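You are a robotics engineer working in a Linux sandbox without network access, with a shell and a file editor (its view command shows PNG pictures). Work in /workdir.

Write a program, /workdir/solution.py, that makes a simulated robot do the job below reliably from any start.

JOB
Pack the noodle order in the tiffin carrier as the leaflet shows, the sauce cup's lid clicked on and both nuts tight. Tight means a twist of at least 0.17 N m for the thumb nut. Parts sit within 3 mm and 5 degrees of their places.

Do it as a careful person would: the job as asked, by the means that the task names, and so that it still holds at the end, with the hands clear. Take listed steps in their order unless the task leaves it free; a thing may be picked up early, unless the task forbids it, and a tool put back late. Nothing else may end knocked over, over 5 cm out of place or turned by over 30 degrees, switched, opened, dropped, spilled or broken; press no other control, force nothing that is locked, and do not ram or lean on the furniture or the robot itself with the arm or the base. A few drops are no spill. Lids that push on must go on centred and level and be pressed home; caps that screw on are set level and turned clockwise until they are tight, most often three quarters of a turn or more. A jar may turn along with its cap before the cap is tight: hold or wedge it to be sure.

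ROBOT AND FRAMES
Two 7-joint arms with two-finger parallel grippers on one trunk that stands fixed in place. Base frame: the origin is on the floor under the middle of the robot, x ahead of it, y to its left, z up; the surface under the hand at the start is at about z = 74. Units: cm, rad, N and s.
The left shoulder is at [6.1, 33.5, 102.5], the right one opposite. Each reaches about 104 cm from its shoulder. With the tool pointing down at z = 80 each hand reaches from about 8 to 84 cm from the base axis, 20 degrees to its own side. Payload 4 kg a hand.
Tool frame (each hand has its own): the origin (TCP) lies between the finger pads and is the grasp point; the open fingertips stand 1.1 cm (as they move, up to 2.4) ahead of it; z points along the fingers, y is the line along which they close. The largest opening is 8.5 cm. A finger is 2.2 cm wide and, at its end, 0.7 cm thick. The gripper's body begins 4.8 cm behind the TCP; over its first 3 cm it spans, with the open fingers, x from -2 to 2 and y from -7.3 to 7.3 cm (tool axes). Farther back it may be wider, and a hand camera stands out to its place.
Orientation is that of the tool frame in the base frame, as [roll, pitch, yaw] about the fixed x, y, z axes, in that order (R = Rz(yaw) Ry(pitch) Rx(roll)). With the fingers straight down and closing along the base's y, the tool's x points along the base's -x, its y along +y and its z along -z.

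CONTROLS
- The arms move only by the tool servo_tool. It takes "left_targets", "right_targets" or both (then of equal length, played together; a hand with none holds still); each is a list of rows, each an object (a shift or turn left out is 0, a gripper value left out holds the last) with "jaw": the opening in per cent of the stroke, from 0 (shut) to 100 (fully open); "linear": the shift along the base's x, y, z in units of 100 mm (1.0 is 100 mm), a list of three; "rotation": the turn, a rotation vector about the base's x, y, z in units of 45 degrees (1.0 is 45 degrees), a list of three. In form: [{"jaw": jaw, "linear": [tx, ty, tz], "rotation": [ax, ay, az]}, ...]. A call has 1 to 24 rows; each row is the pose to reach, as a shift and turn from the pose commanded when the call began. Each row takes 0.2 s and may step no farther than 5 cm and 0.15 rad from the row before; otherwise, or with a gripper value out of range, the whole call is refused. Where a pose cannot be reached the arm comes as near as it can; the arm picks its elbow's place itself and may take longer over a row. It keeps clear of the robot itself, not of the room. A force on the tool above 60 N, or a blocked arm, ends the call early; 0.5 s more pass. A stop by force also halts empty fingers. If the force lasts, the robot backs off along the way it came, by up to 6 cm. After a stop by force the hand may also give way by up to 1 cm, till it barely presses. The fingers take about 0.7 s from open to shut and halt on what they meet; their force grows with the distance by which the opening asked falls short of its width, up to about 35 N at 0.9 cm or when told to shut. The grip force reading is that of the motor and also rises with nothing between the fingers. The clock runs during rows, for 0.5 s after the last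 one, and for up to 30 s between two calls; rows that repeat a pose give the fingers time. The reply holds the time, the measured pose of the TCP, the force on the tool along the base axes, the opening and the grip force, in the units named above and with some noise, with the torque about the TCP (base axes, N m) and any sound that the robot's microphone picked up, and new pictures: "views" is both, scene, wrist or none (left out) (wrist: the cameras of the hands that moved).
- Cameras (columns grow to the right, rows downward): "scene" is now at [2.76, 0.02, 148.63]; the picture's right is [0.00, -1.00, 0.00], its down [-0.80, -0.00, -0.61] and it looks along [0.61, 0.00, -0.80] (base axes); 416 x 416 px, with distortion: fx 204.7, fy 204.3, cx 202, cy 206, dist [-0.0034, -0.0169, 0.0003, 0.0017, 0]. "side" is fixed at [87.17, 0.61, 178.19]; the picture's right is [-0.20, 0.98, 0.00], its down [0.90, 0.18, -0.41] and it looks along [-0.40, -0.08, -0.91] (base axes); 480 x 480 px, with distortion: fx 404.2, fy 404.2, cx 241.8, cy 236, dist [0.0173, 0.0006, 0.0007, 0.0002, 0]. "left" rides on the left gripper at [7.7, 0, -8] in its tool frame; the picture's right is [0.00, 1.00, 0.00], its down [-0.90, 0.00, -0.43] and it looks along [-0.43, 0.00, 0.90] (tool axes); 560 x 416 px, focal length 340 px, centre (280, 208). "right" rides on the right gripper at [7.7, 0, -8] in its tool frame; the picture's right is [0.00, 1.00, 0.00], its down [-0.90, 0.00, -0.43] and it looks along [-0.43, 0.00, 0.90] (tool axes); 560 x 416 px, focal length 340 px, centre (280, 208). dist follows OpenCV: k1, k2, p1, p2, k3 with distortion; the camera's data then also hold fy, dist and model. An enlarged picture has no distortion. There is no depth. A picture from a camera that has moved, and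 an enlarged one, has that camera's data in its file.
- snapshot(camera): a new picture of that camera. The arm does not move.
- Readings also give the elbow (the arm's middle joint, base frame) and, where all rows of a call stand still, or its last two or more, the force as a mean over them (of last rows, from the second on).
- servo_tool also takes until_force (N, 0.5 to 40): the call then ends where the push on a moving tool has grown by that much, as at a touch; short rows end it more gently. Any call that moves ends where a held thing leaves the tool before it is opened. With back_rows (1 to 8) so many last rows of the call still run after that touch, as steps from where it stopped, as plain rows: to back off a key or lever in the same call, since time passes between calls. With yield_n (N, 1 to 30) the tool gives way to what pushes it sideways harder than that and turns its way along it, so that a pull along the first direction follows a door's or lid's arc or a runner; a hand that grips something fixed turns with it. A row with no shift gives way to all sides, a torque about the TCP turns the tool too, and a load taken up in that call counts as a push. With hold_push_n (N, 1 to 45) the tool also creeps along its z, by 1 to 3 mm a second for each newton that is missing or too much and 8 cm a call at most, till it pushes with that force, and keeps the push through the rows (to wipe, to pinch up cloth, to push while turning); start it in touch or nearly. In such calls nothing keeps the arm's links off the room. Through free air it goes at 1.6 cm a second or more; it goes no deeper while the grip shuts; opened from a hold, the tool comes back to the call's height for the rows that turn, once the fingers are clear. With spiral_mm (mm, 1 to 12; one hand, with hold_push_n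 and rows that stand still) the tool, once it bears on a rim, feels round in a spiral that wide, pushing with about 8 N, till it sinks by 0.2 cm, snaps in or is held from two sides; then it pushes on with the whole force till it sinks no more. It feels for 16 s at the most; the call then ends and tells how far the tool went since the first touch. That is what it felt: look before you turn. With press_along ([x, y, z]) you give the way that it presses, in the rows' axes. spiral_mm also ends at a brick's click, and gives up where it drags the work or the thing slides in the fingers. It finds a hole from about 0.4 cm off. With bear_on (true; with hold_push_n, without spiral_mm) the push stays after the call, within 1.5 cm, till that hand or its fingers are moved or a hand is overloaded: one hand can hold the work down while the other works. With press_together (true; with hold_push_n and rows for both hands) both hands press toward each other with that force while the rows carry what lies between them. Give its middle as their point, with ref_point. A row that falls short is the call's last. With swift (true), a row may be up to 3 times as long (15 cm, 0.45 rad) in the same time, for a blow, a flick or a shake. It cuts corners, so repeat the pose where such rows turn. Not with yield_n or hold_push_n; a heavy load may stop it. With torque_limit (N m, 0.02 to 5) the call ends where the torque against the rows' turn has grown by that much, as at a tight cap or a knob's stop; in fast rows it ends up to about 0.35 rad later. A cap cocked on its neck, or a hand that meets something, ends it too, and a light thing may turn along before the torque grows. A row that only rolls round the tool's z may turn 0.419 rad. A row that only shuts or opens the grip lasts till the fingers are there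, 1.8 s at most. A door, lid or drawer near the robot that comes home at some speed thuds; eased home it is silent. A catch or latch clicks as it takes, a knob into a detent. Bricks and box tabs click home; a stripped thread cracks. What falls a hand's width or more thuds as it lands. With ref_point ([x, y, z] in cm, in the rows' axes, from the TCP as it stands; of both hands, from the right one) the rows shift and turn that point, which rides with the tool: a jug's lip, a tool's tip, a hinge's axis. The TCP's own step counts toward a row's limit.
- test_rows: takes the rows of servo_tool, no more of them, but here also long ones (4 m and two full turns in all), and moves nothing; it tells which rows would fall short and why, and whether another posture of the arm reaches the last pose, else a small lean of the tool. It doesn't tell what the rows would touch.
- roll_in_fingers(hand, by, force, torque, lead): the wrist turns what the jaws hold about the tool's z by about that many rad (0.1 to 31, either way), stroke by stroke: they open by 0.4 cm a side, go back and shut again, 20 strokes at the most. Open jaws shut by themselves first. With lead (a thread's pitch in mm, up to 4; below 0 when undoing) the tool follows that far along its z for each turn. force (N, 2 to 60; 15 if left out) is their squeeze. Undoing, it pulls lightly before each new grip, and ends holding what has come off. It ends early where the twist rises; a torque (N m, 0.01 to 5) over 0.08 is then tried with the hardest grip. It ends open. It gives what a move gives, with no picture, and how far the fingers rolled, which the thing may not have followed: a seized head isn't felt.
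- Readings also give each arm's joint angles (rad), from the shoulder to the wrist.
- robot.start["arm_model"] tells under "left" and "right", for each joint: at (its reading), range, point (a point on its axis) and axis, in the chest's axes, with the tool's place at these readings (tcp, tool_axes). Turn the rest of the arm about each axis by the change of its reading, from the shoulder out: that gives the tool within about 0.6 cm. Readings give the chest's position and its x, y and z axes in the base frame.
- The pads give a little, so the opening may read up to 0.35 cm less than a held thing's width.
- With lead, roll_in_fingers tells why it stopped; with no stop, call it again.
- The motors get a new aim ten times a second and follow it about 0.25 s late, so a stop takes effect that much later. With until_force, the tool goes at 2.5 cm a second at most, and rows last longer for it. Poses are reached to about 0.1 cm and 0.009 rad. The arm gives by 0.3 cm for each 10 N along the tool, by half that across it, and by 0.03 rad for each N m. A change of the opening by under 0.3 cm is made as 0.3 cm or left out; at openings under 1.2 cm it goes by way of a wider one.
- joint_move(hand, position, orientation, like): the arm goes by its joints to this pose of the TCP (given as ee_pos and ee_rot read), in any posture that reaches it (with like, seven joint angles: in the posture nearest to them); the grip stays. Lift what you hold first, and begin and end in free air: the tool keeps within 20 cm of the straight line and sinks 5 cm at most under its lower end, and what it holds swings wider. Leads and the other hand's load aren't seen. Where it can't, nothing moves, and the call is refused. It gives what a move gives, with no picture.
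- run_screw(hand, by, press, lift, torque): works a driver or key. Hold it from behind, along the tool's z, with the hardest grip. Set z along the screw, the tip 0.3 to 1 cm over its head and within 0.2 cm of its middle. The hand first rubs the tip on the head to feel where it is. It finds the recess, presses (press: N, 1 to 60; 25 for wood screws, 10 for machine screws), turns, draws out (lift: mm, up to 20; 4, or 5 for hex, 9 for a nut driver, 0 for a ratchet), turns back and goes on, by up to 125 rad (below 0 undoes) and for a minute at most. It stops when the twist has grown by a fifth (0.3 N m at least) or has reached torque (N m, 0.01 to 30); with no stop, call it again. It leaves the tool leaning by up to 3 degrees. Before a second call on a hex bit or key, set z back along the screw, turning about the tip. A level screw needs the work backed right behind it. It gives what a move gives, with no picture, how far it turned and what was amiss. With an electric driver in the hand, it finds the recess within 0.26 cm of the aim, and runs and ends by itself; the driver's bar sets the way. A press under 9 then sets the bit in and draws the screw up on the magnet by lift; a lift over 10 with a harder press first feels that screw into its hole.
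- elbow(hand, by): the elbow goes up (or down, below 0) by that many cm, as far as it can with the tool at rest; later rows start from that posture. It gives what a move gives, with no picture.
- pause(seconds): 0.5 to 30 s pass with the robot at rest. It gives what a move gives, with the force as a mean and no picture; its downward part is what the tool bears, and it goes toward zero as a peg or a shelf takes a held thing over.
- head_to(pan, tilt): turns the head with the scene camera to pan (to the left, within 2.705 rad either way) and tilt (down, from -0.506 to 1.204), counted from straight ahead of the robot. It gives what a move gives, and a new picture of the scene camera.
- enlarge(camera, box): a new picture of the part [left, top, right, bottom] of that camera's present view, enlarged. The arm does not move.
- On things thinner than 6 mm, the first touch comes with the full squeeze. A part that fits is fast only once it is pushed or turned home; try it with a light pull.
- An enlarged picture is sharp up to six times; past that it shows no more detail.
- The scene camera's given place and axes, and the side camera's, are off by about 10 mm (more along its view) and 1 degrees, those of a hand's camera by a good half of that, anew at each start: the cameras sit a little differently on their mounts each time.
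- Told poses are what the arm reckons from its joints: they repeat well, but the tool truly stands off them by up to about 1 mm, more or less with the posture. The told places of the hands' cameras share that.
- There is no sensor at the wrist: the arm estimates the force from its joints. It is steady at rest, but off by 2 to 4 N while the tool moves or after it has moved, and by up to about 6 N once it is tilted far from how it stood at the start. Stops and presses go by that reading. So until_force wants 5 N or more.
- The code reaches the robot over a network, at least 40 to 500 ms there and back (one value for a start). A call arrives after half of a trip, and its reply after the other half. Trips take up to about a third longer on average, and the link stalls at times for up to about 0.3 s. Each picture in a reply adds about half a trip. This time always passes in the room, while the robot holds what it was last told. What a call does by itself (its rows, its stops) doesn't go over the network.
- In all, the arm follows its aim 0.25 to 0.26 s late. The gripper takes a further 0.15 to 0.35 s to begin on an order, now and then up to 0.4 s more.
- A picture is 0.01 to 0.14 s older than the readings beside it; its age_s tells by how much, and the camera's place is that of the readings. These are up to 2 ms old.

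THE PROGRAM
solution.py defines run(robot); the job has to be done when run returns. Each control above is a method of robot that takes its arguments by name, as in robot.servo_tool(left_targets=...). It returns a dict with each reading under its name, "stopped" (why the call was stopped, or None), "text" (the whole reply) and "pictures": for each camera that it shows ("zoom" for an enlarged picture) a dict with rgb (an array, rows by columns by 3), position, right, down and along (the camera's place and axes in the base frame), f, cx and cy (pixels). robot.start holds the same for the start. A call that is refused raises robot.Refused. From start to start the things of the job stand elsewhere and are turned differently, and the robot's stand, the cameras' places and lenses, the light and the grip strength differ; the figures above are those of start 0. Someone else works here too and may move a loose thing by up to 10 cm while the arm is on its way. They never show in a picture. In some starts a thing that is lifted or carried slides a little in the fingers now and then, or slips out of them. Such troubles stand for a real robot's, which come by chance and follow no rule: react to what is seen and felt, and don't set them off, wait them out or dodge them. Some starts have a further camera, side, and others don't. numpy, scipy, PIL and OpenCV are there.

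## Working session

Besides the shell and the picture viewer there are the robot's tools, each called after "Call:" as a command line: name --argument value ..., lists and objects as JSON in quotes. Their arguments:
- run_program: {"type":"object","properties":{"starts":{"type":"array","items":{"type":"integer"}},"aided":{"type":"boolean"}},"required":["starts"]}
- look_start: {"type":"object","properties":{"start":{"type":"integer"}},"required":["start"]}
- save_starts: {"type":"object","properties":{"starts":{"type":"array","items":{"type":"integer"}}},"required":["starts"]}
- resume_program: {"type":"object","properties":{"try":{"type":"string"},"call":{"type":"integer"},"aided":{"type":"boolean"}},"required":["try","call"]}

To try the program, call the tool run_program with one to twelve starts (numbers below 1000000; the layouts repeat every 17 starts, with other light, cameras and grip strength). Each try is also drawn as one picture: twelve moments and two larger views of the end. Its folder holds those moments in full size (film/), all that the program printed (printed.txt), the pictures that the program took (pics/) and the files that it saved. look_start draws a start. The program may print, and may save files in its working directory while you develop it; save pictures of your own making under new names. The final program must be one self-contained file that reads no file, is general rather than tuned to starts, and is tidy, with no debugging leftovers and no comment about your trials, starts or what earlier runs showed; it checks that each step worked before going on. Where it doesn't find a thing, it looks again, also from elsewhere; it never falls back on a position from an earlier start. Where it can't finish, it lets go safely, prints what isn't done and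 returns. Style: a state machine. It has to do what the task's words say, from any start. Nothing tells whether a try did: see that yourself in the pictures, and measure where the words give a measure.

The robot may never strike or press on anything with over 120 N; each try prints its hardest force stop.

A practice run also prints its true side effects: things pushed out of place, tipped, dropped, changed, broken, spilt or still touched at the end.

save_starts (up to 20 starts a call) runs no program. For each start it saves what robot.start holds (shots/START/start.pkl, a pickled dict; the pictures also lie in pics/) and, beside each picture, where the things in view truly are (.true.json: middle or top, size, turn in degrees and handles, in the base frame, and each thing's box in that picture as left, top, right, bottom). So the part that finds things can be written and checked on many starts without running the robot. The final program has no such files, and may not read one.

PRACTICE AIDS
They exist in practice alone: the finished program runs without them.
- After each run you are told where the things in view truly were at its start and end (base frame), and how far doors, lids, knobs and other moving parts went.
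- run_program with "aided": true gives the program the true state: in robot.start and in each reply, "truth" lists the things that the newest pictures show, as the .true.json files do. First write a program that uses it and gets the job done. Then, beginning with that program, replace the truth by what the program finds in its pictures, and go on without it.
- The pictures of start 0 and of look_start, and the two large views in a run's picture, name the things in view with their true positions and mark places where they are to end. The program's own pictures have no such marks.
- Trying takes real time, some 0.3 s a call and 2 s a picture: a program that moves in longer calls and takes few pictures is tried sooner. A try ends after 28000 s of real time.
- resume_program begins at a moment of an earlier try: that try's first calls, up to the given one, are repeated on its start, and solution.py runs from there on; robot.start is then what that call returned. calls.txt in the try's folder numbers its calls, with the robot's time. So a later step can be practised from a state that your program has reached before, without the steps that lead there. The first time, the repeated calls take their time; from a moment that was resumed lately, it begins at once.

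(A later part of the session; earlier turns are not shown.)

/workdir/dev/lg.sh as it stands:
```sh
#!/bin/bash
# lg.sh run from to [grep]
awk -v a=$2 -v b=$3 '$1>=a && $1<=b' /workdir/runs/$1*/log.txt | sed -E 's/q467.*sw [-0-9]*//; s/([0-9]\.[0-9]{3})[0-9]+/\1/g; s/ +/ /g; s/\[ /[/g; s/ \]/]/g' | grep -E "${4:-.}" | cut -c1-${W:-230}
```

Call:
run_program --starts '[1]' --aided true

```text
start 1: the program ran to its end; ended at 1187 s after 526 calls; force stops 0; side effects: none; picture: runs/027_start1/film.png
truly, at the start (base frame, cm): tiffin frame middle [61.9, -5.2, 83.6], turned -93.0 degrees; green tin middle [43.9, 29.0, 76.6], turned -113.0 degrees; yellow tin middle [60.0, -25.6, 76.6], turned -78.0 degrees; red tin middle [62.5, 15.4, 76.6], turned -64.0 degrees; meatball skewer middle [37.1, 12.1, 75.3], turned -79.0 degrees; noodle nest middle [51.1, -5.8, 75.9], turned -116.0 degrees; chilli sauce cup middle [52.0, -41.4, 75.4], turned -110.0 degrees; tiffin lid middle [44.4, -24.6, 75.2], turned 158.0 degrees; carrying handle middle [65.4, 33.6, 77.5], turned 31.0 degrees; cup lid middle [75.4, -33.5, 74.5], turned 173.0 degrees; thumb nut middle [76.4, -41.6, 74.7], turned 109.0 degrees; thumb nut middle [67.8, -37.7, 74.7], turned -28.0 degrees; serving board middle [45.8, 0.5, 74.4], turned -94.0 degrees
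truly, at the end (base frame, cm): tiffin frame middle [62.6, -4.9, 83.6], turned -101.0 degrees; green tin middle [62.6, -4.9, 77.4], turned -101.0 degrees; yellow tin middle [62.5, -4.9, 82.2], turned 79.0 degrees; red tin middle [62.6, -4.9, 87.0], turned 79.0 degrees; meatball skewer middle [62.6, -5.1, 76.8], turned -101.0 degrees; noodle nest middle [62.6, -4.9, 81.7], turned -96.0 degrees; chilli sauce cup middle [62.6, -4.8, 86.5], turned -91.0 degrees; tiffin lid middle [62.6, -4.9, 90.2], turned 146.0 degrees; carrying handle middle [62.5, -4.9, 93.5], turned 78.0 degrees; cup lid middle [62.6, -4.8, 87.8], turned -153.0 degrees; thumb nut middle [61.2, -11.5, 92.7], turned -167.0 degrees; thumb nut middle [63.9, 1.8, 92.8], turned 61.0 degrees; handle board middle [28.7, -69.3, 81.3], turned -90.0 degrees; table number middle [23.7, -69.3, 79.3], turned -90.0 degrees; slotted stand middle [26.5, -69.3, 76.0], turned -90.0 degrees; noodle tray middle [57.0, 66.5, 74.9], turned -90.0 degrees
THREAD: the green tin is stuck above its seat
The order is packed and both nuts are tight.
```

View /workdir/runs/027_start1/film.png

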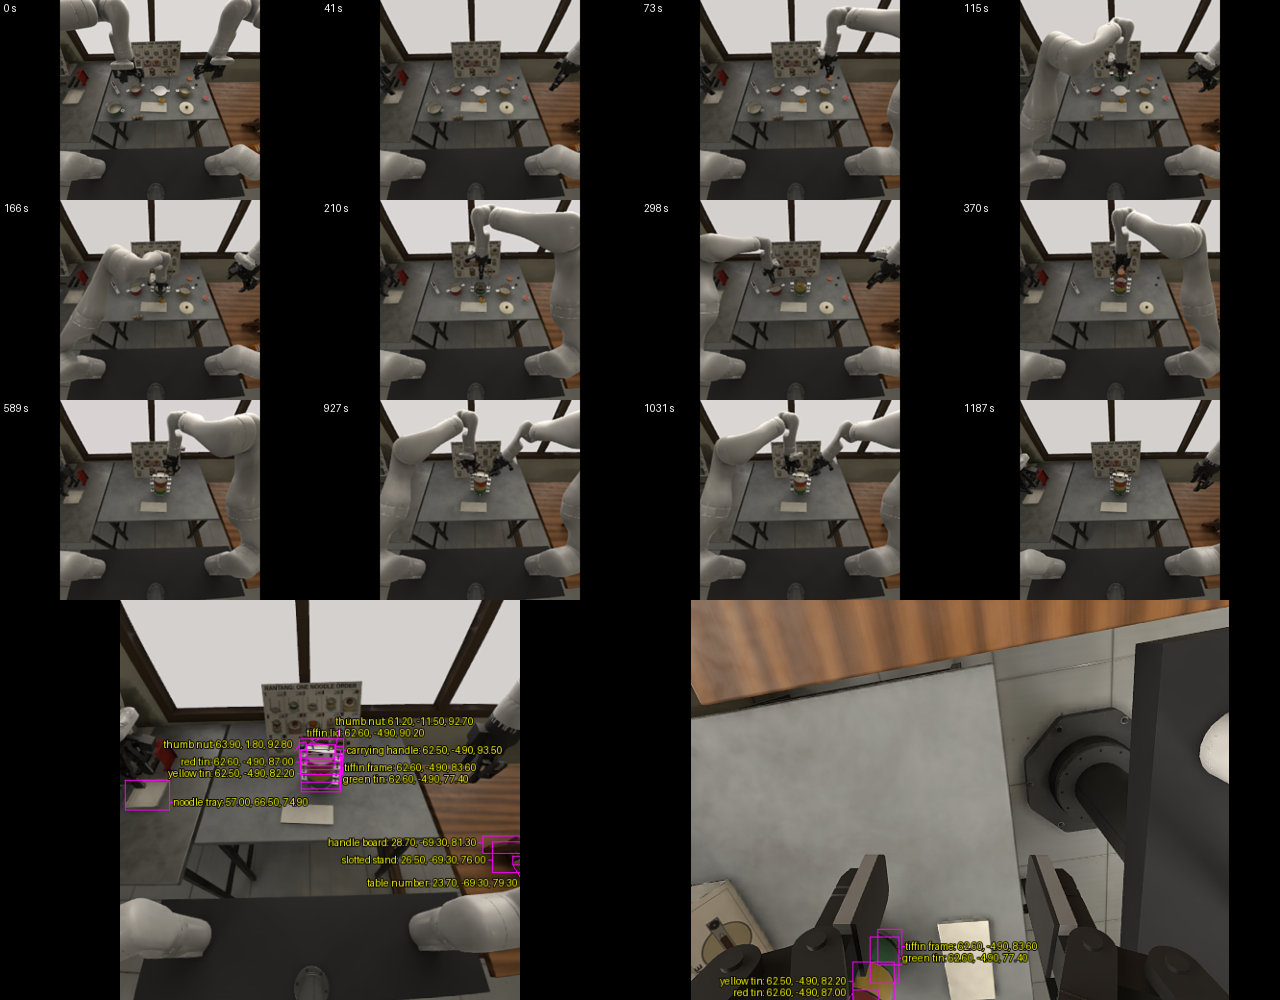

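```bash
cd /workdir; dev/lg.sh 027 0 600 '==|match|tips|guard|aim|slid|ERROR|SETBACK|TRUTH|mount|plan' | head -150
```

```text
 0 0.0 == START 
 4 20.2 == SURVEY 
 31 48.9 == CHOOSE 
 31 48.9 == CALIBRATE frame
 42 74.9 mount [0.47 0.19 -0.56] [6.15 5.08 0.42] change [0. 0. 0.] [0.26 -0.36 -0.02] [0.96 0.88 0.92 0.93] <60.02 -25.66 73.94 yaw 101.8 tilt 0.0>
 42 74.9 TRUTH yellow tin [60.0, -25.6, 76.6] -78.0 0 [74.0, 79.2]
 51 90.1 mount [-0.43 0.22 -0.29] [-7.74 -3.77 -0.55] change [0.08 0. 0.06] [0.01 -11.08 0.14] [0.95 0.95 0.83 0.92] <43.90 29.02 74.01 yaw 66.4 tilt 0.0>
 51 90.1 TRUTH green tin [43.9, 29.0, 76.6] -113.0 0 [74.0, 79.2]
 51 90.1 == CHOOSE frame
 51 90.1 == PLAN frame
 51 90.1 == CHOOSE frame
 51 90.1 == PLAN green tin
 51 90.1 plan left packs <43.90 29.02 74.01 yaw 66.4 tilt 0.0> -> <61.91 -5.26 74.83 yaw 86.7 tilt 0.0> lean 0 2.78
 51 90.1 == SIGHT green tin
 54 97.9 match 0.61 0.96 <61.86 -5.17 74.00 yaw 86.7 tilt 0.0> moved [-0.05 0.08 -0.] [-0. 0. 0.02]
 54 97.9 TRUTH tiffin frame [61.9, -5.2, 83.6] -93.0 0 [74.0, 93.3]
 56 97.9 tips 0.89 <61.90 -5.16 74.00 yaw 86.8 tilt 0.0> moved [0.05 0.01 -0.] 0.07
 56 97.9 == TAKE green tin
 58 102.2 match 0.61 0.96 <43.87 29.03 74.01 yaw 66.3 tilt 0.0> moved [-0.03 0.01 0.] [0. 0. -0.1]
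 58 102.2 TRUTH green tin [43.9, 29.0, 76.6] -113.0 0 [74.0, 79.2]
 62 109.0 == THREAD green tin
 64 113.0 match 0.41 0.80 <61.89 -5.23 94.64 yaw 87.2 tilt 0.2> moved [-0.01 0. -0.01] [0.33 0.11 0.47]
 64 113.0 TRUTH green tin [61.9, -5.2, 97.2] -93.0 0 [94.5, 99.9]
 65 113.0 guard 0.97 [-0.03 -0.05 0.] 74
 65 113.0 aim <61.90 -5.16 74.83 yaw 86.8 tilt 0.0> askew 0.010 gap 0.43
 67 114.6 match 0.40 0.81 <61.87 -5.11 90.32 yaw 87.2 tilt 0.2> moved [-0. 0. -0.] [-0.01 0.06 0.04]
 67 114.6 TRUTH green tin [61.9, -5.1, 92.9] -93.0 0 [90.3, 95.5]
 69 116.1 match 0.40 0.80 <61.91 -5.15 88.78 yaw 87.1 tilt 0.1> moved [0. -0.01 0.01] [-0.09 -0.01 -0.05]
 69 116.1 TRUTH green tin [61.9, -5.1, 91.3] -93.0 0 [88.7, 94.0]
 69 116.1 slid [0.01 0.02]
 72 123.9 match 0.32 0.78 <61.91 -5.47 75.21 yaw 86.5 tilt 4.9> moved [-0.02 -0.22 0.01] [-5.22 0.15 -0.39]
 72 123.9 TRUTH green tin [61.9, -5.2, 77.8] -93.0 5 [74.4, 81.2]
 72 123.9 SETBACK the green tin is stuck above its seat
 72 123.9 == RECOVER green tin
 74 126.2 == SET_DOWN green tin
 79 136.9 == CHOOSE green tin
 79 136.9 == PLAN green tin
 79 136.9 plan left packs <43.87 29.03 74.01 yaw 66.3 tilt 0.0> -> <61.90 -5.16 74.83 yaw 86.8 tilt 0.0> lean 0 2.78
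 79 136.9 == SIGHT green tin
 81 141.0 match 0.59 0.98 <61.85 -5.15 74.00 yaw 86.4 tilt 0.0> moved [-0.05 0.01 0.] [-0. -0. -0.39]
 81 141.0 TRUTH tiffin frame [61.9, -5.2, 83.6] -94.0 0 [74.0, 93.3]
 83 141.0 tips 0.94 <61.85 -5.18 74.00 yaw 86.4 tilt 0.0> moved [-0. -0.03 -0.] 0.04
 83 141.0 == TAKE green tin
 85 145.2 match 0.62 0.94 <43.90 29.05 74.01 yaw 66.3 tilt 0.0> moved [0.03 0.02 -0.] [-0. 0. 0.04]
 85 145.2 TRUTH green tin [43.9, 29.1, 76.6] -113.0 0 [74.0, 79.2]
 89 151.7 == THREAD green tin
 91 155.9 match 0.40 0.81 <61.86 -5.17 94.58 yaw 85.9 tilt 0.3> moved [0. 0.01 0.03] [0.38 0.14 -0.39]
 91 155.9 TRUTH green tin [61.9, -5.2, 97.1] -94.0 0 [94.5, 99.8]
 92 155.9 guard 0.99 [-0.02 0.06 -0.] 74
 92 155.9 aim <61.85 -5.18 74.83 yaw 86.4 tilt 0.0> askew 0.010 gap 0.55
 94 157.5 match 0.40 0.83 <61.90 -5.22 90.50 yaw 86.4 tilt 0.4> moved [-0. -0. -0.] [-0.02 0.07 0.01]
 94 157.5 TRUTH green tin [61.9, -5.2, 93.1] -94.0 0 [90.4, 95.7]
 96 159.1 match 0.39 0.82 <61.78 -5.14 88.75 yaw 86.4 tilt 0.4> moved [-0.01 -0. 0.] [-0.02 0.05 -0.03]
 96 159.1 TRUTH green tin [61.8, -5.1, 91.3] -94.0 0 [88.7, 93.9]
 96 159.1 slid [0. 0.01]
 98 165.8 match 0.32 0.75 <61.89 -5.20 74.84 yaw 86.4 tilt 0.1> moved [-0. -0.02 -0.] [-0.24 0.11 -0.02]
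 98 165.8 TRUTH green tin [61.9, -5.2, 77.4] -94.0 0 [74.8, 80.0]
 100 169.5 == CHECK green tin
 102 172.1 match 0.62 0.91 <61.90 -5.20 74.77 yaw 86.0 tilt 0.4> moved [0.05 -0.02 -0.06] [-0.43 -0.08 -0.38]
 102 172.1 TRUTH tiffin frame [61.9, -5.2, 83.6] -94.0 0 [74.0, 93.3]
 102 172.1 TRUTH green tin [61.9, -5.2, 77.4] -94.0 0 [74.8, 80.0]
 102 172.1 ERROR green tin <-0.01 -0.05 -0.06 yaw -0.4 tilt 0.4> base <61.85 -5.18 74.00 yaw 86.4 tilt 0.0>
 102 172.1 == CHOOSE green tin
 102 172.1 == PLAN skewer
 102 172.1 plan right packs <37.19 12.10 74.19 yaw 98.0 tilt 7.7> -> <61.90 -5.20 76.05 yaw 86.4 tilt 0.0> lean 0 4.859
 102 172.1 == SIGHT skewer
 106 182.0 match 0.54 0.85 <61.95 -5.25 74.00 yaw 86.8 tilt 0.0> moved [0.1 -0.07 -0.] [0. 0. 0.37]
 106 182.0 TRUTH tiffin frame [61.9, -5.2, 83.6] -94.0 0 [74.0, 93.3]
 107 182.0 match 0.62 0.91 <61.96 -5.32 74.77 yaw 86.6 tilt 0.4> moved [-0.04 -0.05 0.] [-0. 0. 0.16]
 107 182.0 TRUTH green tin [61.9, -5.2, 77.4] -94.0 0 [74.8, 80.0]
 107 182.0 == TAKE skewer
 109 185.7 match 0.57 0.83 <37.20 11.94 74.02 yaw 100.7 tilt 0.4> moved [0.01 -0.17 -0.17] [-7.98 -1.45 2.74]
 109 185.7 TRUTH meatball skewer [37.1, 12.1, 75.3] -79.0 0 [74.0, 76.6]
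 113 191.8 == SET_IN skewer
 115 195.2 match 0.42 0.85 <61.86 -5.18 94.39 yaw 86.2 tilt 2.3> moved [-0.05 0.17 -0.12] [1.73 0.45 -0.23]
 115 195.2 TRUTH meatball skewer [61.8, -5.2, 95.8] -94.0 1 [94.5, 97.2]
 116 195.2 guard 0.90 [0.01 -0. 0.] 208
 116 195.2 aim <61.96 -5.32 76.05 yaw 86.8 tilt 0.0> askew 0.031 gap 0.49
 120 202.5 == CHECK skewer
 122 204.8 match 0.55 0.96 <61.93 -5.46 75.49 yaw 86.7 tilt 0.0> moved [-0.03 -0.14 -0.04] [-0. 0. -0.09]
 122 204.8 TRUTH green tin [61.9, -5.2, 77.4] -94.0 0 [74.8, 80.0]
 122 204.8 TRUTH meatball skewer [61.9, -5.4, 76.8] -93.0 0 [75.5, 78.1]
 122 204.8 ERROR skewer <-0.19 0.04 -0.04 yaw -0.1 tilt 0.0> base <61.98 -5.27 74.77 yaw 86.6 tilt 0.4>
 122 204.8 == CHOOSE skewer
 122 204.8 == PLAN yellow tin
 122 204.8 plan right packs <59.98 -25.66 73.94 yaw -78.5 tilt 0.0> -> <61.95 -5.25 79.63 yaw 86.8 tilt 0.0> lean 0 2.78
 122 204.8 == SIGHT yellow tin
 124 210.4 match 0.55 0.90 <61.93 -5.27 74.00 yaw 86.0 tilt 0.0> moved [-0.02 -0.01 -0.] [0. 0. -0.78]
 124 210.4 TRUTH tiffin frame [61.9, -5.2, 83.6] -94.0 0 [74.0, 93.3]
 126 210.4 tips 0.79 <61.89 -5.26 74.00 yaw 86.6 tilt 0.0> moved [-0.04 0.01 -0.] 0.61
 126 210.4 == TAKE yellow tin
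 129 217.5 match 0.60 0.93 <60.00 -25.63 73.94 yaw -78.7 tilt 0.0> moved [0.02 0.03 0.] [0. 0. -0.26]
 129 217.5 TRUTH yellow tin [60.0, -25.6, 76.6] -78.0 0 [74.0, 79.2]
 133 224.3 == THREAD yellow tin
 136 231.4 match 0.41 0.86 <61.81 -5.27 94.59 yaw 86.5 tilt 0.4> moved [-0.01 0. -0.02] [0.17 0.31 -0.]
 136 231.4 TRUTH yellow tin [61.8, -5.2, 97.2] 86.0 0 [94.5, 99.9]
 137 231.4 guard 0.92 [0.03 -0.01 0.] 142
 137 231.4 aim <61.89 -5.26 79.63 yaw 86.6 tilt 0.0> askew 0.006 gap 1.81
 139 233.2 match 0.41 0.86 <61.95 -5.32 90.37 yaw 86.4 tilt 0.1> moved [0. -0.01 -0.01] [-0.08 0.09 0.02]
 139 233.2 TRUTH yellow tin [61.9, -5.2, 93.0] 86.0 0 [90.4, 95.6]
 141 234.8 match 0.39 0.84 <61.82 -5.21 88.73 yaw 86.5 tilt 0.1> moved [-0.01 0. 0.] [-0. 0.03 -0.04]
 141 234.8 TRUTH yellow tin [61.8, -5.1, 91.3] 86.0 0 [88.7, 94.0]
 141 234.8 slid [0. 0.01]
 143 239.4 match 0.34 0.75 <61.92 -5.28 79.58 yaw 86.5 tilt 0.1> moved [0.01 -0.01 -0.01] [-0.03 0.01 0.04]
 143 239.4 TRUTH yellow tin [61.8, -5.2, 82.2] 86.0 0 [79.6, 84.8]
 145 242.7 == CHECK yellow tin
 147 244.7 match 0.62 0.90 <61.90 -5.30 79.54 yaw 86.0 tilt 0.2> moved [0.01 -0.04 -0.09] [-0.12 -0.1 -0.65]
 147 244.7 TRUTH tiffin frame [61.9, -5.2, 83.6] -94.0 0 [74.0, 93.3]
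 147 244.7 TRUTH yellow tin [61.8, -5.2, 82.2] 86.0 0 [79.6, 84.8]
 147 244.7 ERROR yellow tin <-0.04 -0.02 -0.09 yaw -0.7 tilt 0.2> base <61.89 -5.26 74.00 yaw 86.6 tilt 0.0>
 147 244.7 == CHOOSE yellow tin
 147 244.7 == PLAN noodle nest
 147 244.7 plan right packs <51.15 -5.94 74.26 yaw -180.0 tilt 0.0> -> <61.90 -5.30 80.33 yaw -153.4 tilt 0.0> lean 0 7.45
 147 244.7 == SIGHT noodle nest
 149 248.2 match 0.58 0.94 <61.89 -5.29 74.00 yaw 86.3 tilt 0.0> moved [0. -0.03 0.] [-0. 0. -0.31]
 149 248.2 TRUTH tiffin frame [61.9, -5.2, 83.6] -94.0 0 [74.0, 93.3]
 150 248.2 match 0.64 0.91 <61.92 -5.31 79.54 yaw 86.6 tilt 0.2> moved [0.02 0.02 -0.] [-0. 0. 0.97]
 150 248.2 TRUTH yellow tin [61.8, -5.2, 82.2] 86.0 0 [79.6, 84.8]
 150 248.2 == TAKE noodle nest
 152 251.1 match 0.22 0.44 <50.47 -5.84 74.21 yaw -180.0 tilt 0.0> moved [-0.69 0.1 -0.05] [-0. -0. -0.]
 152 251.1 TRUTH noodle nest [51.1, -5.8, 75.9] -116.0 15 [73.6, 78.2]
 156 257.4 == SET_IN noodle nest
 158 260.0 match 0.59 0.66 <61.61 -5.48 94.22 yaw -153.3 tilt 1.4> moved [-0.32 -0.18 -0.25] [-0.43 1.03 0.]
 158 260.0 TRUTH noodle nest [62.5, -4.9, 96.2] -88.0 16 [93.9, 98.5]
 159 260.0 guard 0.94 [-0.02 0.01 -0.] 249
 159 260.0 aim <61.92 -5.31 80.33 yaw -153.4 tilt 0.0> askew 0.020 gap 0.52
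 163 267.1 == CHECK noodle nest
 165 269.0 match 0.76 1.00 <63.05 -4.70 80.32 yaw -153.4 tilt 0.0> moved [1.13 0.6 -0.01] [0. -0. 0.]
 165 269.0 TRUTH yellow tin [61.8, -5.2, 82.2] 86.0 0 [79.6, 84.8]
 165 269.0 TRUTH noodle nest [63.0, -4.6, 81.7] -88.0 0 [80.3, 83.2]
 165 269.0 ERROR noodle nest <-1.30 -0.04 -0.01 yaw 0.0 tilt 0.0> base <61.91 -5.32 79.54 yaw 86.6 tilt 0.2>
 165 269.0 == CORRECT noodle nest
 173 282.0 == CHECK noodle nest
 175 283.9 match 0.77 1.00 <61.90 -5.29 80.32 yaw -153.4 tilt 0.0> moved [-0.01 0.04 -0.01] [0. -0. 0.]
 175 283.9 TRUTH yellow tin [61.8, -5.2, 82.2] 86.0 0 [79.6, 84.8]
 175 283.9 TRUTH noodle nest [61.9, -5.2, 81.7] -88.0 0 [80.3, 83.2]
 175 283.9 ERROR noodle nest <-0.00 -0.01 -0.01 yaw 0.0 tilt 0.0> base <61.90 -5.29 79.54 yaw 86.7 tilt 0.2>
 175 283.9 == CHOOSE noodle nest
 175 283.9 == PLAN red tin
 175 283.9 plan left packs <62.52 15.45 74.00 yaw -63.7 tilt 0.0> -> <61.89 -5.29 84.43 yaw 86.3 tilt 0.0> lean 0 2.78
 175 283.9 == SIGHT red tin
 178 290.9 match 0.59 0.85 <61.87 -5.21 74.00 yaw 86.3 tilt 0.0> moved [-0.02 0.08 -0.] [0. -0. -0.06]
 178 290.9 TRUTH tiffin frame [61.9, -5.2, 83.6] -94.0 0 [74.0, 93.3]
 180 290.9 tips 0.96 <61.85 -5.20 74.00 yaw 86.5 tilt 0.0> moved [-0.02 0.01 -0.] 0.21
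 180 290.9 == TAKE red tin
 183 297.6 match 0.60 0.96 <62.51 15.41 74.00 yaw -64.3 tilt 0.0> moved [-0.01 -0.04 0.] [-0. -0. -0.62]
 183 297.6 TRUTH red tin [62.5, 15.4, 76.6] -64.0 0 [74.0, 79.2]
 187 304.3 == THREAD red tin
 190 310.9 match 0.40 0.80 <61.86 -5.28 94.70 yaw 86.3 tilt 0.1> moved [-0. -0.01 0.03] [0.04 0.2 -0.18]
 190 310.9 TRUTH red tin [61.9, -5.3, 97.3] 86.0 0 [94.6, 99.9]
```

```bash
cd /workdir; dev/lg.sh 027 190 420 '==|match|tips|guard|aim|slid|ERROR|SETBACK|TRUTH|mount|plan|heard' | grep -v 'TRUTH tiffin frame\|== CHOOSE\|== PLAN'| cut -c1-150 | head -120
```

```text
 190 310.9 match 0.40 0.80 <61.86 -5.28 94.70 yaw 86.3 tilt 0.1> moved [-0. -0.01 0.03] [0.04 0.2 -0.18]
 190 310.9 TRUTH red tin [61.9, -5.3, 97.3] 86.0 0 [94.6, 99.9]
 191 310.9 guard 0.93 [-0.01 0. 0.] 135
 191 310.9 aim <61.85 -5.20 84.43 yaw 86.5 tilt 0.0> askew 0.005 gap 1.81
 193 312.5 match 0.40 0.84 <61.82 -5.18 90.37 yaw 86.8 tilt 0.3> moved [-0. -0. 0.] [-0.08 0.08 0.02]
 193 312.5 TRUTH red tin [61.8, -5.1, 92.9] 87.0 0 [90.3, 95.6]
 195 314.1 match 0.38 0.79 <61.82 -5.14 88.76 yaw 86.8 tilt 0.3> moved [-0. -0. -0.] [-0.04 0.05 -0.01]
 195 314.1 TRUTH red tin [61.8, -5.1, 91.3] 87.0 0 [88.6, 94.0]
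 195 314.1 slid [0.01 0.]
 197 316.8 match 0.32 0.74 <61.85 -5.23 84.41 yaw 86.9 tilt 0.1> moved [-0. 0.01 0.02] [0.16 -0. 0.06]
 197 316.8 TRUTH red tin [61.9, -5.2, 87.0] 87.0 0 [84.4, 89.6]
 199 320.1 == CHECK red tin
 201 322.1 match 0.61 0.83 <61.87 -5.22 84.40 yaw 86.5 tilt 0.2> moved [0.02 -0.02 -0.03] [-0.15 -0.07 0.02]
 201 322.1 TRUTH red tin [61.9, -5.2, 87.0] 87.0 0 [84.4, 89.6]
 201 322.1 ERROR red tin <-0.02 -0.02 -0.03 yaw 0.0 tilt 0.2> base <61.85 -5.20 74.00 yaw 86.5 tilt 0.0>
 201 322.1 plan right packs <52.00 -41.44 74.00 yaw -180.0 tilt 0.0> -> <61.87 -5.22 85.13 yaw -153.5 tilt 0.0> lean 0 7.1
 201 322.1 == SIGHT sauce cup
 204 329.1 match 0.56 0.87 <61.89 -5.28 74.00 yaw 86.7 tilt 0.0> moved [0.04 -0.09 0.] [0. -0. 0.27]
 205 329.1 match 0.64 0.91 <61.91 -5.28 84.40 yaw 86.9 tilt 0.2> moved [-0. 0.03 -0.] [-0. 0. 0.09]
 205 329.1 TRUTH red tin [61.9, -5.2, 87.0] 87.0 0 [84.4, 89.6]
 205 329.1 == TAKE sauce cup
 207 333.3 match 0.77 0.99 <52.01 -41.44 74.00 yaw -180.0 tilt 0.0> moved [0.01 -0.01 0.] [0. -0. -0.]
 207 333.3 TRUTH chilli sauce cup [52.0, -41.4, 75.4] -110.0 0 [74.0, 76.8]
 207 333.3 TRUTH cup lid [75.4, -33.5, 74.5] 173.0 0 [74.0, 75.0]
 211 339.1 == SET_IN sauce cup
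 213 343.0 match 0.57 0.82 <61.92 -5.23 94.51 yaw -153.5 tilt 0.3> moved [0.01 0.01 -0.08] [0.03 0.32 -0.]
 213 343.0 TRUTH chilli sauce cup [61.9, -5.1, 96.0] -83.0 0 [94.6, 97.4]
 213 343.0 TRUTH cup lid [75.4, -33.5, 74.5] 173.0 0 [74.0, 75.0]
 214 343.0 guard 0.88 [0. 0.01 -0.] 217
 214 343.0 aim <61.91 -5.28 85.13 yaw -153.5 tilt 0.0> askew 0.006 gap 0.76
 218 349.8 == CHECK sauce cup
 220 351.4 match 0.76 0.97 <61.95 -5.25 85.07 yaw -153.5 tilt 0.0> moved [0.03 0.03 -0.06] [-0. 0. -0.]
 220 351.4 TRUTH red tin [61.9, -5.2, 87.0] 87.0 0 [84.4, 89.6]
 220 351.4 TRUTH chilli sauce cup [61.9, -5.1, 86.5] -83.0 0 [85.1, 87.9]
 220 351.4 TRUTH cup lid [75.4, -33.5, 74.5] 173.0 0 [74.0, 75.0]
 220 351.4 ERROR sauce cup <-0.05 -0.05 -0.06 yaw -0.0 tilt 0.0> base <61.93 -5.32 84.40 yaw 86.9 tilt 0.2>
 220 351.4 plan right packs <75.22 -33.60 74.00 yaw 165.0 tilt 0.0> -> <61.95 -5.25 87.33 yaw -153.3 tilt 0.0> lean 0 7.77
 220 351.4 == SIGHT cup lid
 222 352.8 match 0.56 0.88 <61.91 -5.30 74.00 yaw 86.4 tilt 0.0> moved [0.01 -0.02 -0.] [-0. -0. -0.38]
 223 352.8 match 0.75 0.99 <61.92 -5.23 85.07 yaw -154.0 tilt 0.0> moved [-0.04 0.03 0.] [0. -0. -0.08]
 223 352.8 TRUTH chilli sauce cup [61.9, -5.1, 86.5] -83.0 0 [85.1, 87.9]
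 223 352.8 == TAKE cup lid
 225 356.5 match 0.77 0.72 <75.37 -33.59 74.00 yaw 165.0 tilt 0.0> moved [0.15 0.01 0.] [-0. 0. -0.]
 225 356.5 TRUTH tiffin lid [44.4, -24.6, 75.2] 158.0 0 [74.0, 76.4]
 225 356.5 TRUTH cup lid [75.4, -33.5, 74.5] 173.0 0 [74.0, 75.0]
 229 366.3 == SET_IN cup lid
 231 369.9 match 0.66 1.00 <61.97 -5.21 94.43 yaw -153.3 tilt 0.4> moved [0.03 0. -0.13] [0.21 -0.51 0.]
 231 369.9 TRUTH tiffin lid [44.4, -24.6, 75.2] 158.0 0 [74.0, 76.4]
 231 369.9 TRUTH cup lid [61.9, -5.1, 95.0] -145.0 0 [94.5, 95.5]
 232 369.9 guard 0.92 [-0. 0.02 -0.] 194
 232 369.9 aim <61.92 -5.23 87.33 yaw -153.3 tilt 0.0> askew 0.010 gap 0.40
 235 375.3 r servo [61.91 -5.26 89.51] yaw -153.3 lean [-0.13 0.06] F [-0.87 -0.38 1.31] Tz -0.05 op 6.43 0.1 heard: snap
 236 376.2 == CHECK cup lid
 238 377.6 match 0.77 1.00 <61.97 -5.27 87.32 yaw -153.3 tilt 0.0> moved [0.04 -0.03 -0.01] [-0. 0. -0.]
 238 377.6 TRUTH chilli sauce cup [61.9, -5.1, 86.5] -83.0 0 [85.1, 87.9]
 238 377.6 TRUTH tiffin lid [44.4, -24.6, 75.2] 158.0 0 [74.0, 76.4]
 238 377.6 TRUTH cup lid [61.9, -5.1, 87.8] -145.0 0 [87.3, 88.3]
 238 377.6 ERROR cup lid <-0.02 0.05 -0.01 yaw -0.0 tilt 0.0> base <61.92 -5.23 85.07 yaw -154.0 tilt 0.0>
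 238 377.6 == PRESS cup lid
 242 384.2 == CHECK cup lid
 244 385.5 match 0.77 1.00 <61.96 -5.26 87.24 yaw -153.3 tilt 0.0> moved [0.02 0.08 0.01] [0. -0. 0.]
 244 385.5 TRUTH red tin [61.9, -5.2, 87.0] 87.0 0 [84.4, 89.6]
 244 385.5 TRUTH tiffin lid [44.4, -24.6, 75.2] 158.0 0 [74.0, 76.4]
 244 385.5 TRUTH cup lid [61.9, -5.1, 87.8] -145.0 0 [87.3, 88.3]
 244 385.5 ERROR cup lid <-0.02 -0.05 0.01 yaw 0.0 tilt 0.0> base <61.97 -5.31 84.40 yaw 86.6 tilt 0.2>
 244 385.5 plan right packs <44.40 -24.70 74.00 yaw 180.0 tilt 0.0> -> <61.97 -5.31 89.00 yaw 176.4 tilt 0.0> lean 0 4.33
 244 385.5 == SIGHT tiffin lid
 246 387.8 match 0.58 0.84 <61.95 -5.29 74.00 yaw 86.4 tilt 0.0> moved [0.04 0.01 -0.] [-0. -0. -0.01]
 247 387.8 match 0.63 0.79 <61.95 -5.30 84.40 yaw 86.7 tilt 0.2> moved [-0.06 -0. -0.] [-0. 0. 0.12]
 247 387.8 TRUTH red tin [61.9, -5.2, 87.0] 87.0 0 [84.4, 89.6]
 247 387.8 == TAKE tiffin lid
 249 391.4 match 0.70 0.99 <44.38 -24.68 74.00 yaw 180.0 tilt 0.0> moved [-0.02 0.02 0.] [-0. 0. 0.]
 249 391.4 TRUTH tiffin lid [44.4, -24.6, 75.2] 158.0 0 [74.0, 76.4]
 249 391.4 TRUTH cup lid [61.9, -5.1, 87.8] -145.0 0 [87.3, 88.3]
 253 397.3 == SET_IN tiffin lid
 255 400.5 match 0.63 1.00 <61.90 -5.22 94.51 yaw 176.2 tilt 0.9> moved [0.05 -0.01 -0.06] [0.03 0.47 -0.]
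 255 400.5 TRUTH tiffin lid [61.9, -5.1, 95.7] 154.0 1 [94.5, 97.0]
 255 400.5 TRUTH cup lid [61.9, -5.1, 87.8] -145.0 0 [87.3, 88.3]
 256 400.5 guard 0.78 [-0.04 0.01 -0.] 106
 256 400.5 aim <61.95 -5.30 89.00 yaw 176.4 tilt 0.0> askew 0.008 gap 2.00
 260 406.9 == CHECK tiffin lid
 262 408.5 match 0.70 1.00 <61.96 -5.34 88.96 yaw 176.4 tilt 0.0> moved [0.01 -0.04 -0.04] [-0. -0. 0.]
 262 408.5 TRUTH red tin [61.9, -5.2, 87.0] 87.0 0 [84.4, 89.6]
 262 408.5 TRUTH tiffin lid [61.9, -5.2, 90.2] 153.0 0 [89.0, 91.4]
 262 408.5 TRUTH cup lid [61.9, -5.1, 87.8] -145.0 0 [87.3, 88.3]
 262 408.5 ERROR tiffin lid <-0.03 0.01 -0.04 yaw 0.0 tilt 0.0> base <61.92 -5.33 84.40 yaw 86.8 tilt 0.2>
 262 408.5 plan left packs <65.40 33.62 74.00 yaw -148.9 tilt 0.0> -> <61.95 -5.29 90.00 yaw -93.6 tilt 0.0> lean 20 3.87
 262 408.5 == SIGHT handle
 265 415.1 match 0.40 0.49 <61.87 -5.21 74.00 yaw 86.5 tilt 0.0> moved [-0.07 0.08 0.] [-0. 0. 0.11]
 267 415.1 tips 0.99 <61.85 -5.16 74.00 yaw 86.5 tilt 0.0> moved [-0.03 0.05 -0.] 0.00
 267 415.1 == TAKE handle
 269 419.2 match 0.68 1.00 <65.42 33.59 74.00 yaw -149.0 tilt 0.0> moved [0.03 -0.04 -0.] [0. 0. -0.12]
 269 419.2 TRUTH carrying handle [65.4, 33.6, 77.5] 31.0 0 [74.0, 81.0]
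 269 419.2 TRUTH handle board [28.7, -69.3, 81.3] -90.0 0 [75.8, 86.8]
 273 426.4 == THREAD handle
 275 430.1 match 0.38 0.86 <61.89 -5.26 94.67 yaw -93.6 tilt 0.8> moved [-0.01 -0.06 0.1] [-0.79 0.32 -0.22]
 275 430.1 TRUTH carrying handle [61.9, -5.2, 98.1] 87.0 1 [94.6, 101.6]
 275 430.1 TRUTH handle board [28.7, -69.3, 81.3] -90.0 0 [75.8, 86.8]
 276 430.1 guard 0.38 [-0.01 -0.1 -0.] 103
 276 430.1 aim <61.85 -5.16 90.00 yaw -93.5 tilt 0.0> askew 0.015 gap 2.46
 278 431.6 match 0.39 0.88 <61.77 -5.12 92.59 yaw -94.0 tilt 0.8> moved [-0.08 0.02 -0.01] [0.38 0.88 -0.37]
 278 431.6 TRUTH carrying handle [61.9, -5.1, 96.0] 87.0 1 [92.4, 99.6]
 278 431.6 TRUTH handle board [28.7, -69.3, 81.3] -90.0 0 [75.8, 86.8]
 282 435.2 match 0.41 0.90 <61.75 -5.36 90.79 yaw -93.9 tilt 2.6> moved [-0.16 -0.21 -0.12] [-1.95 1.43 -0.38]
 282 435.2 TRUTH carrying handle [61.9, -5.2, 94.3] 86.0 2 [90.6, 98.1]
 282 435.2 TRUTH handle board [28.7, -69.3, 81.3] -90.0 0 [75.8, 86.8]
 282 435.2 slid [0.23 0.4]
 284 436.3 match 0.40 0.94 <61.89 -5.33 92.45 yaw -93.2 tilt 1.4> moved [0.14 -0.02 -0.12] [-0.62 -1.22 0.19]
 284 436.3 TRUTH carrying handle [61.8, -5.3, 96.1] 87.0 0 [92.6, 99.6]
 284 436.3 TRUTH handle board [28.7, -69.3, 81.3] -90.0 0 [75.8, 86.8]
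 287 438.9 match 0.39 1.00 <61.84 -5.20 90.73 yaw -93.8 tilt 0.3> moved [-0. 0. -0.05] [-0.41 0.15 -0.09]
 287 438.9 TRUTH carrying handle [61.8, -5.2, 94.5] 86.0 1 [90.8, 98.1]
 287 438.9 TRUTH handle board [28.7, -69.3, 81.3] -90.0 0 [75.8, 86.8]
 287 438.9 slid [0.02 0.1]
 289 440.2 match 0.38 0.82 <61.75 -5.11 89.96 yaw -93.9 tilt 1.1> moved [-0.09 -0.01 0.09] [0.14 1.15 -0.25]
 289 440.2 TRUTH carrying handle [61.8, -5.1, 93.6] 86.0 1 [89.9, 97.2]
 289 440.2 TRUTH handle board [28.7, -69.3, 81.3] -90.0 0 [75.8, 86.8]
 291 443.4 == CHECK handle
 293 445.0 match 0.64 0.92 <61.77 -5.19 89.81 yaw -93.7 tilt 0.2> moved [-0.07 -0.03 -0.19] [-0.05 0.24 -0.14]
 293 445.0 TRUTH carrying handle [61.8, -5.1, 93.4] 86.0 0 [89.9, 96.9]
```

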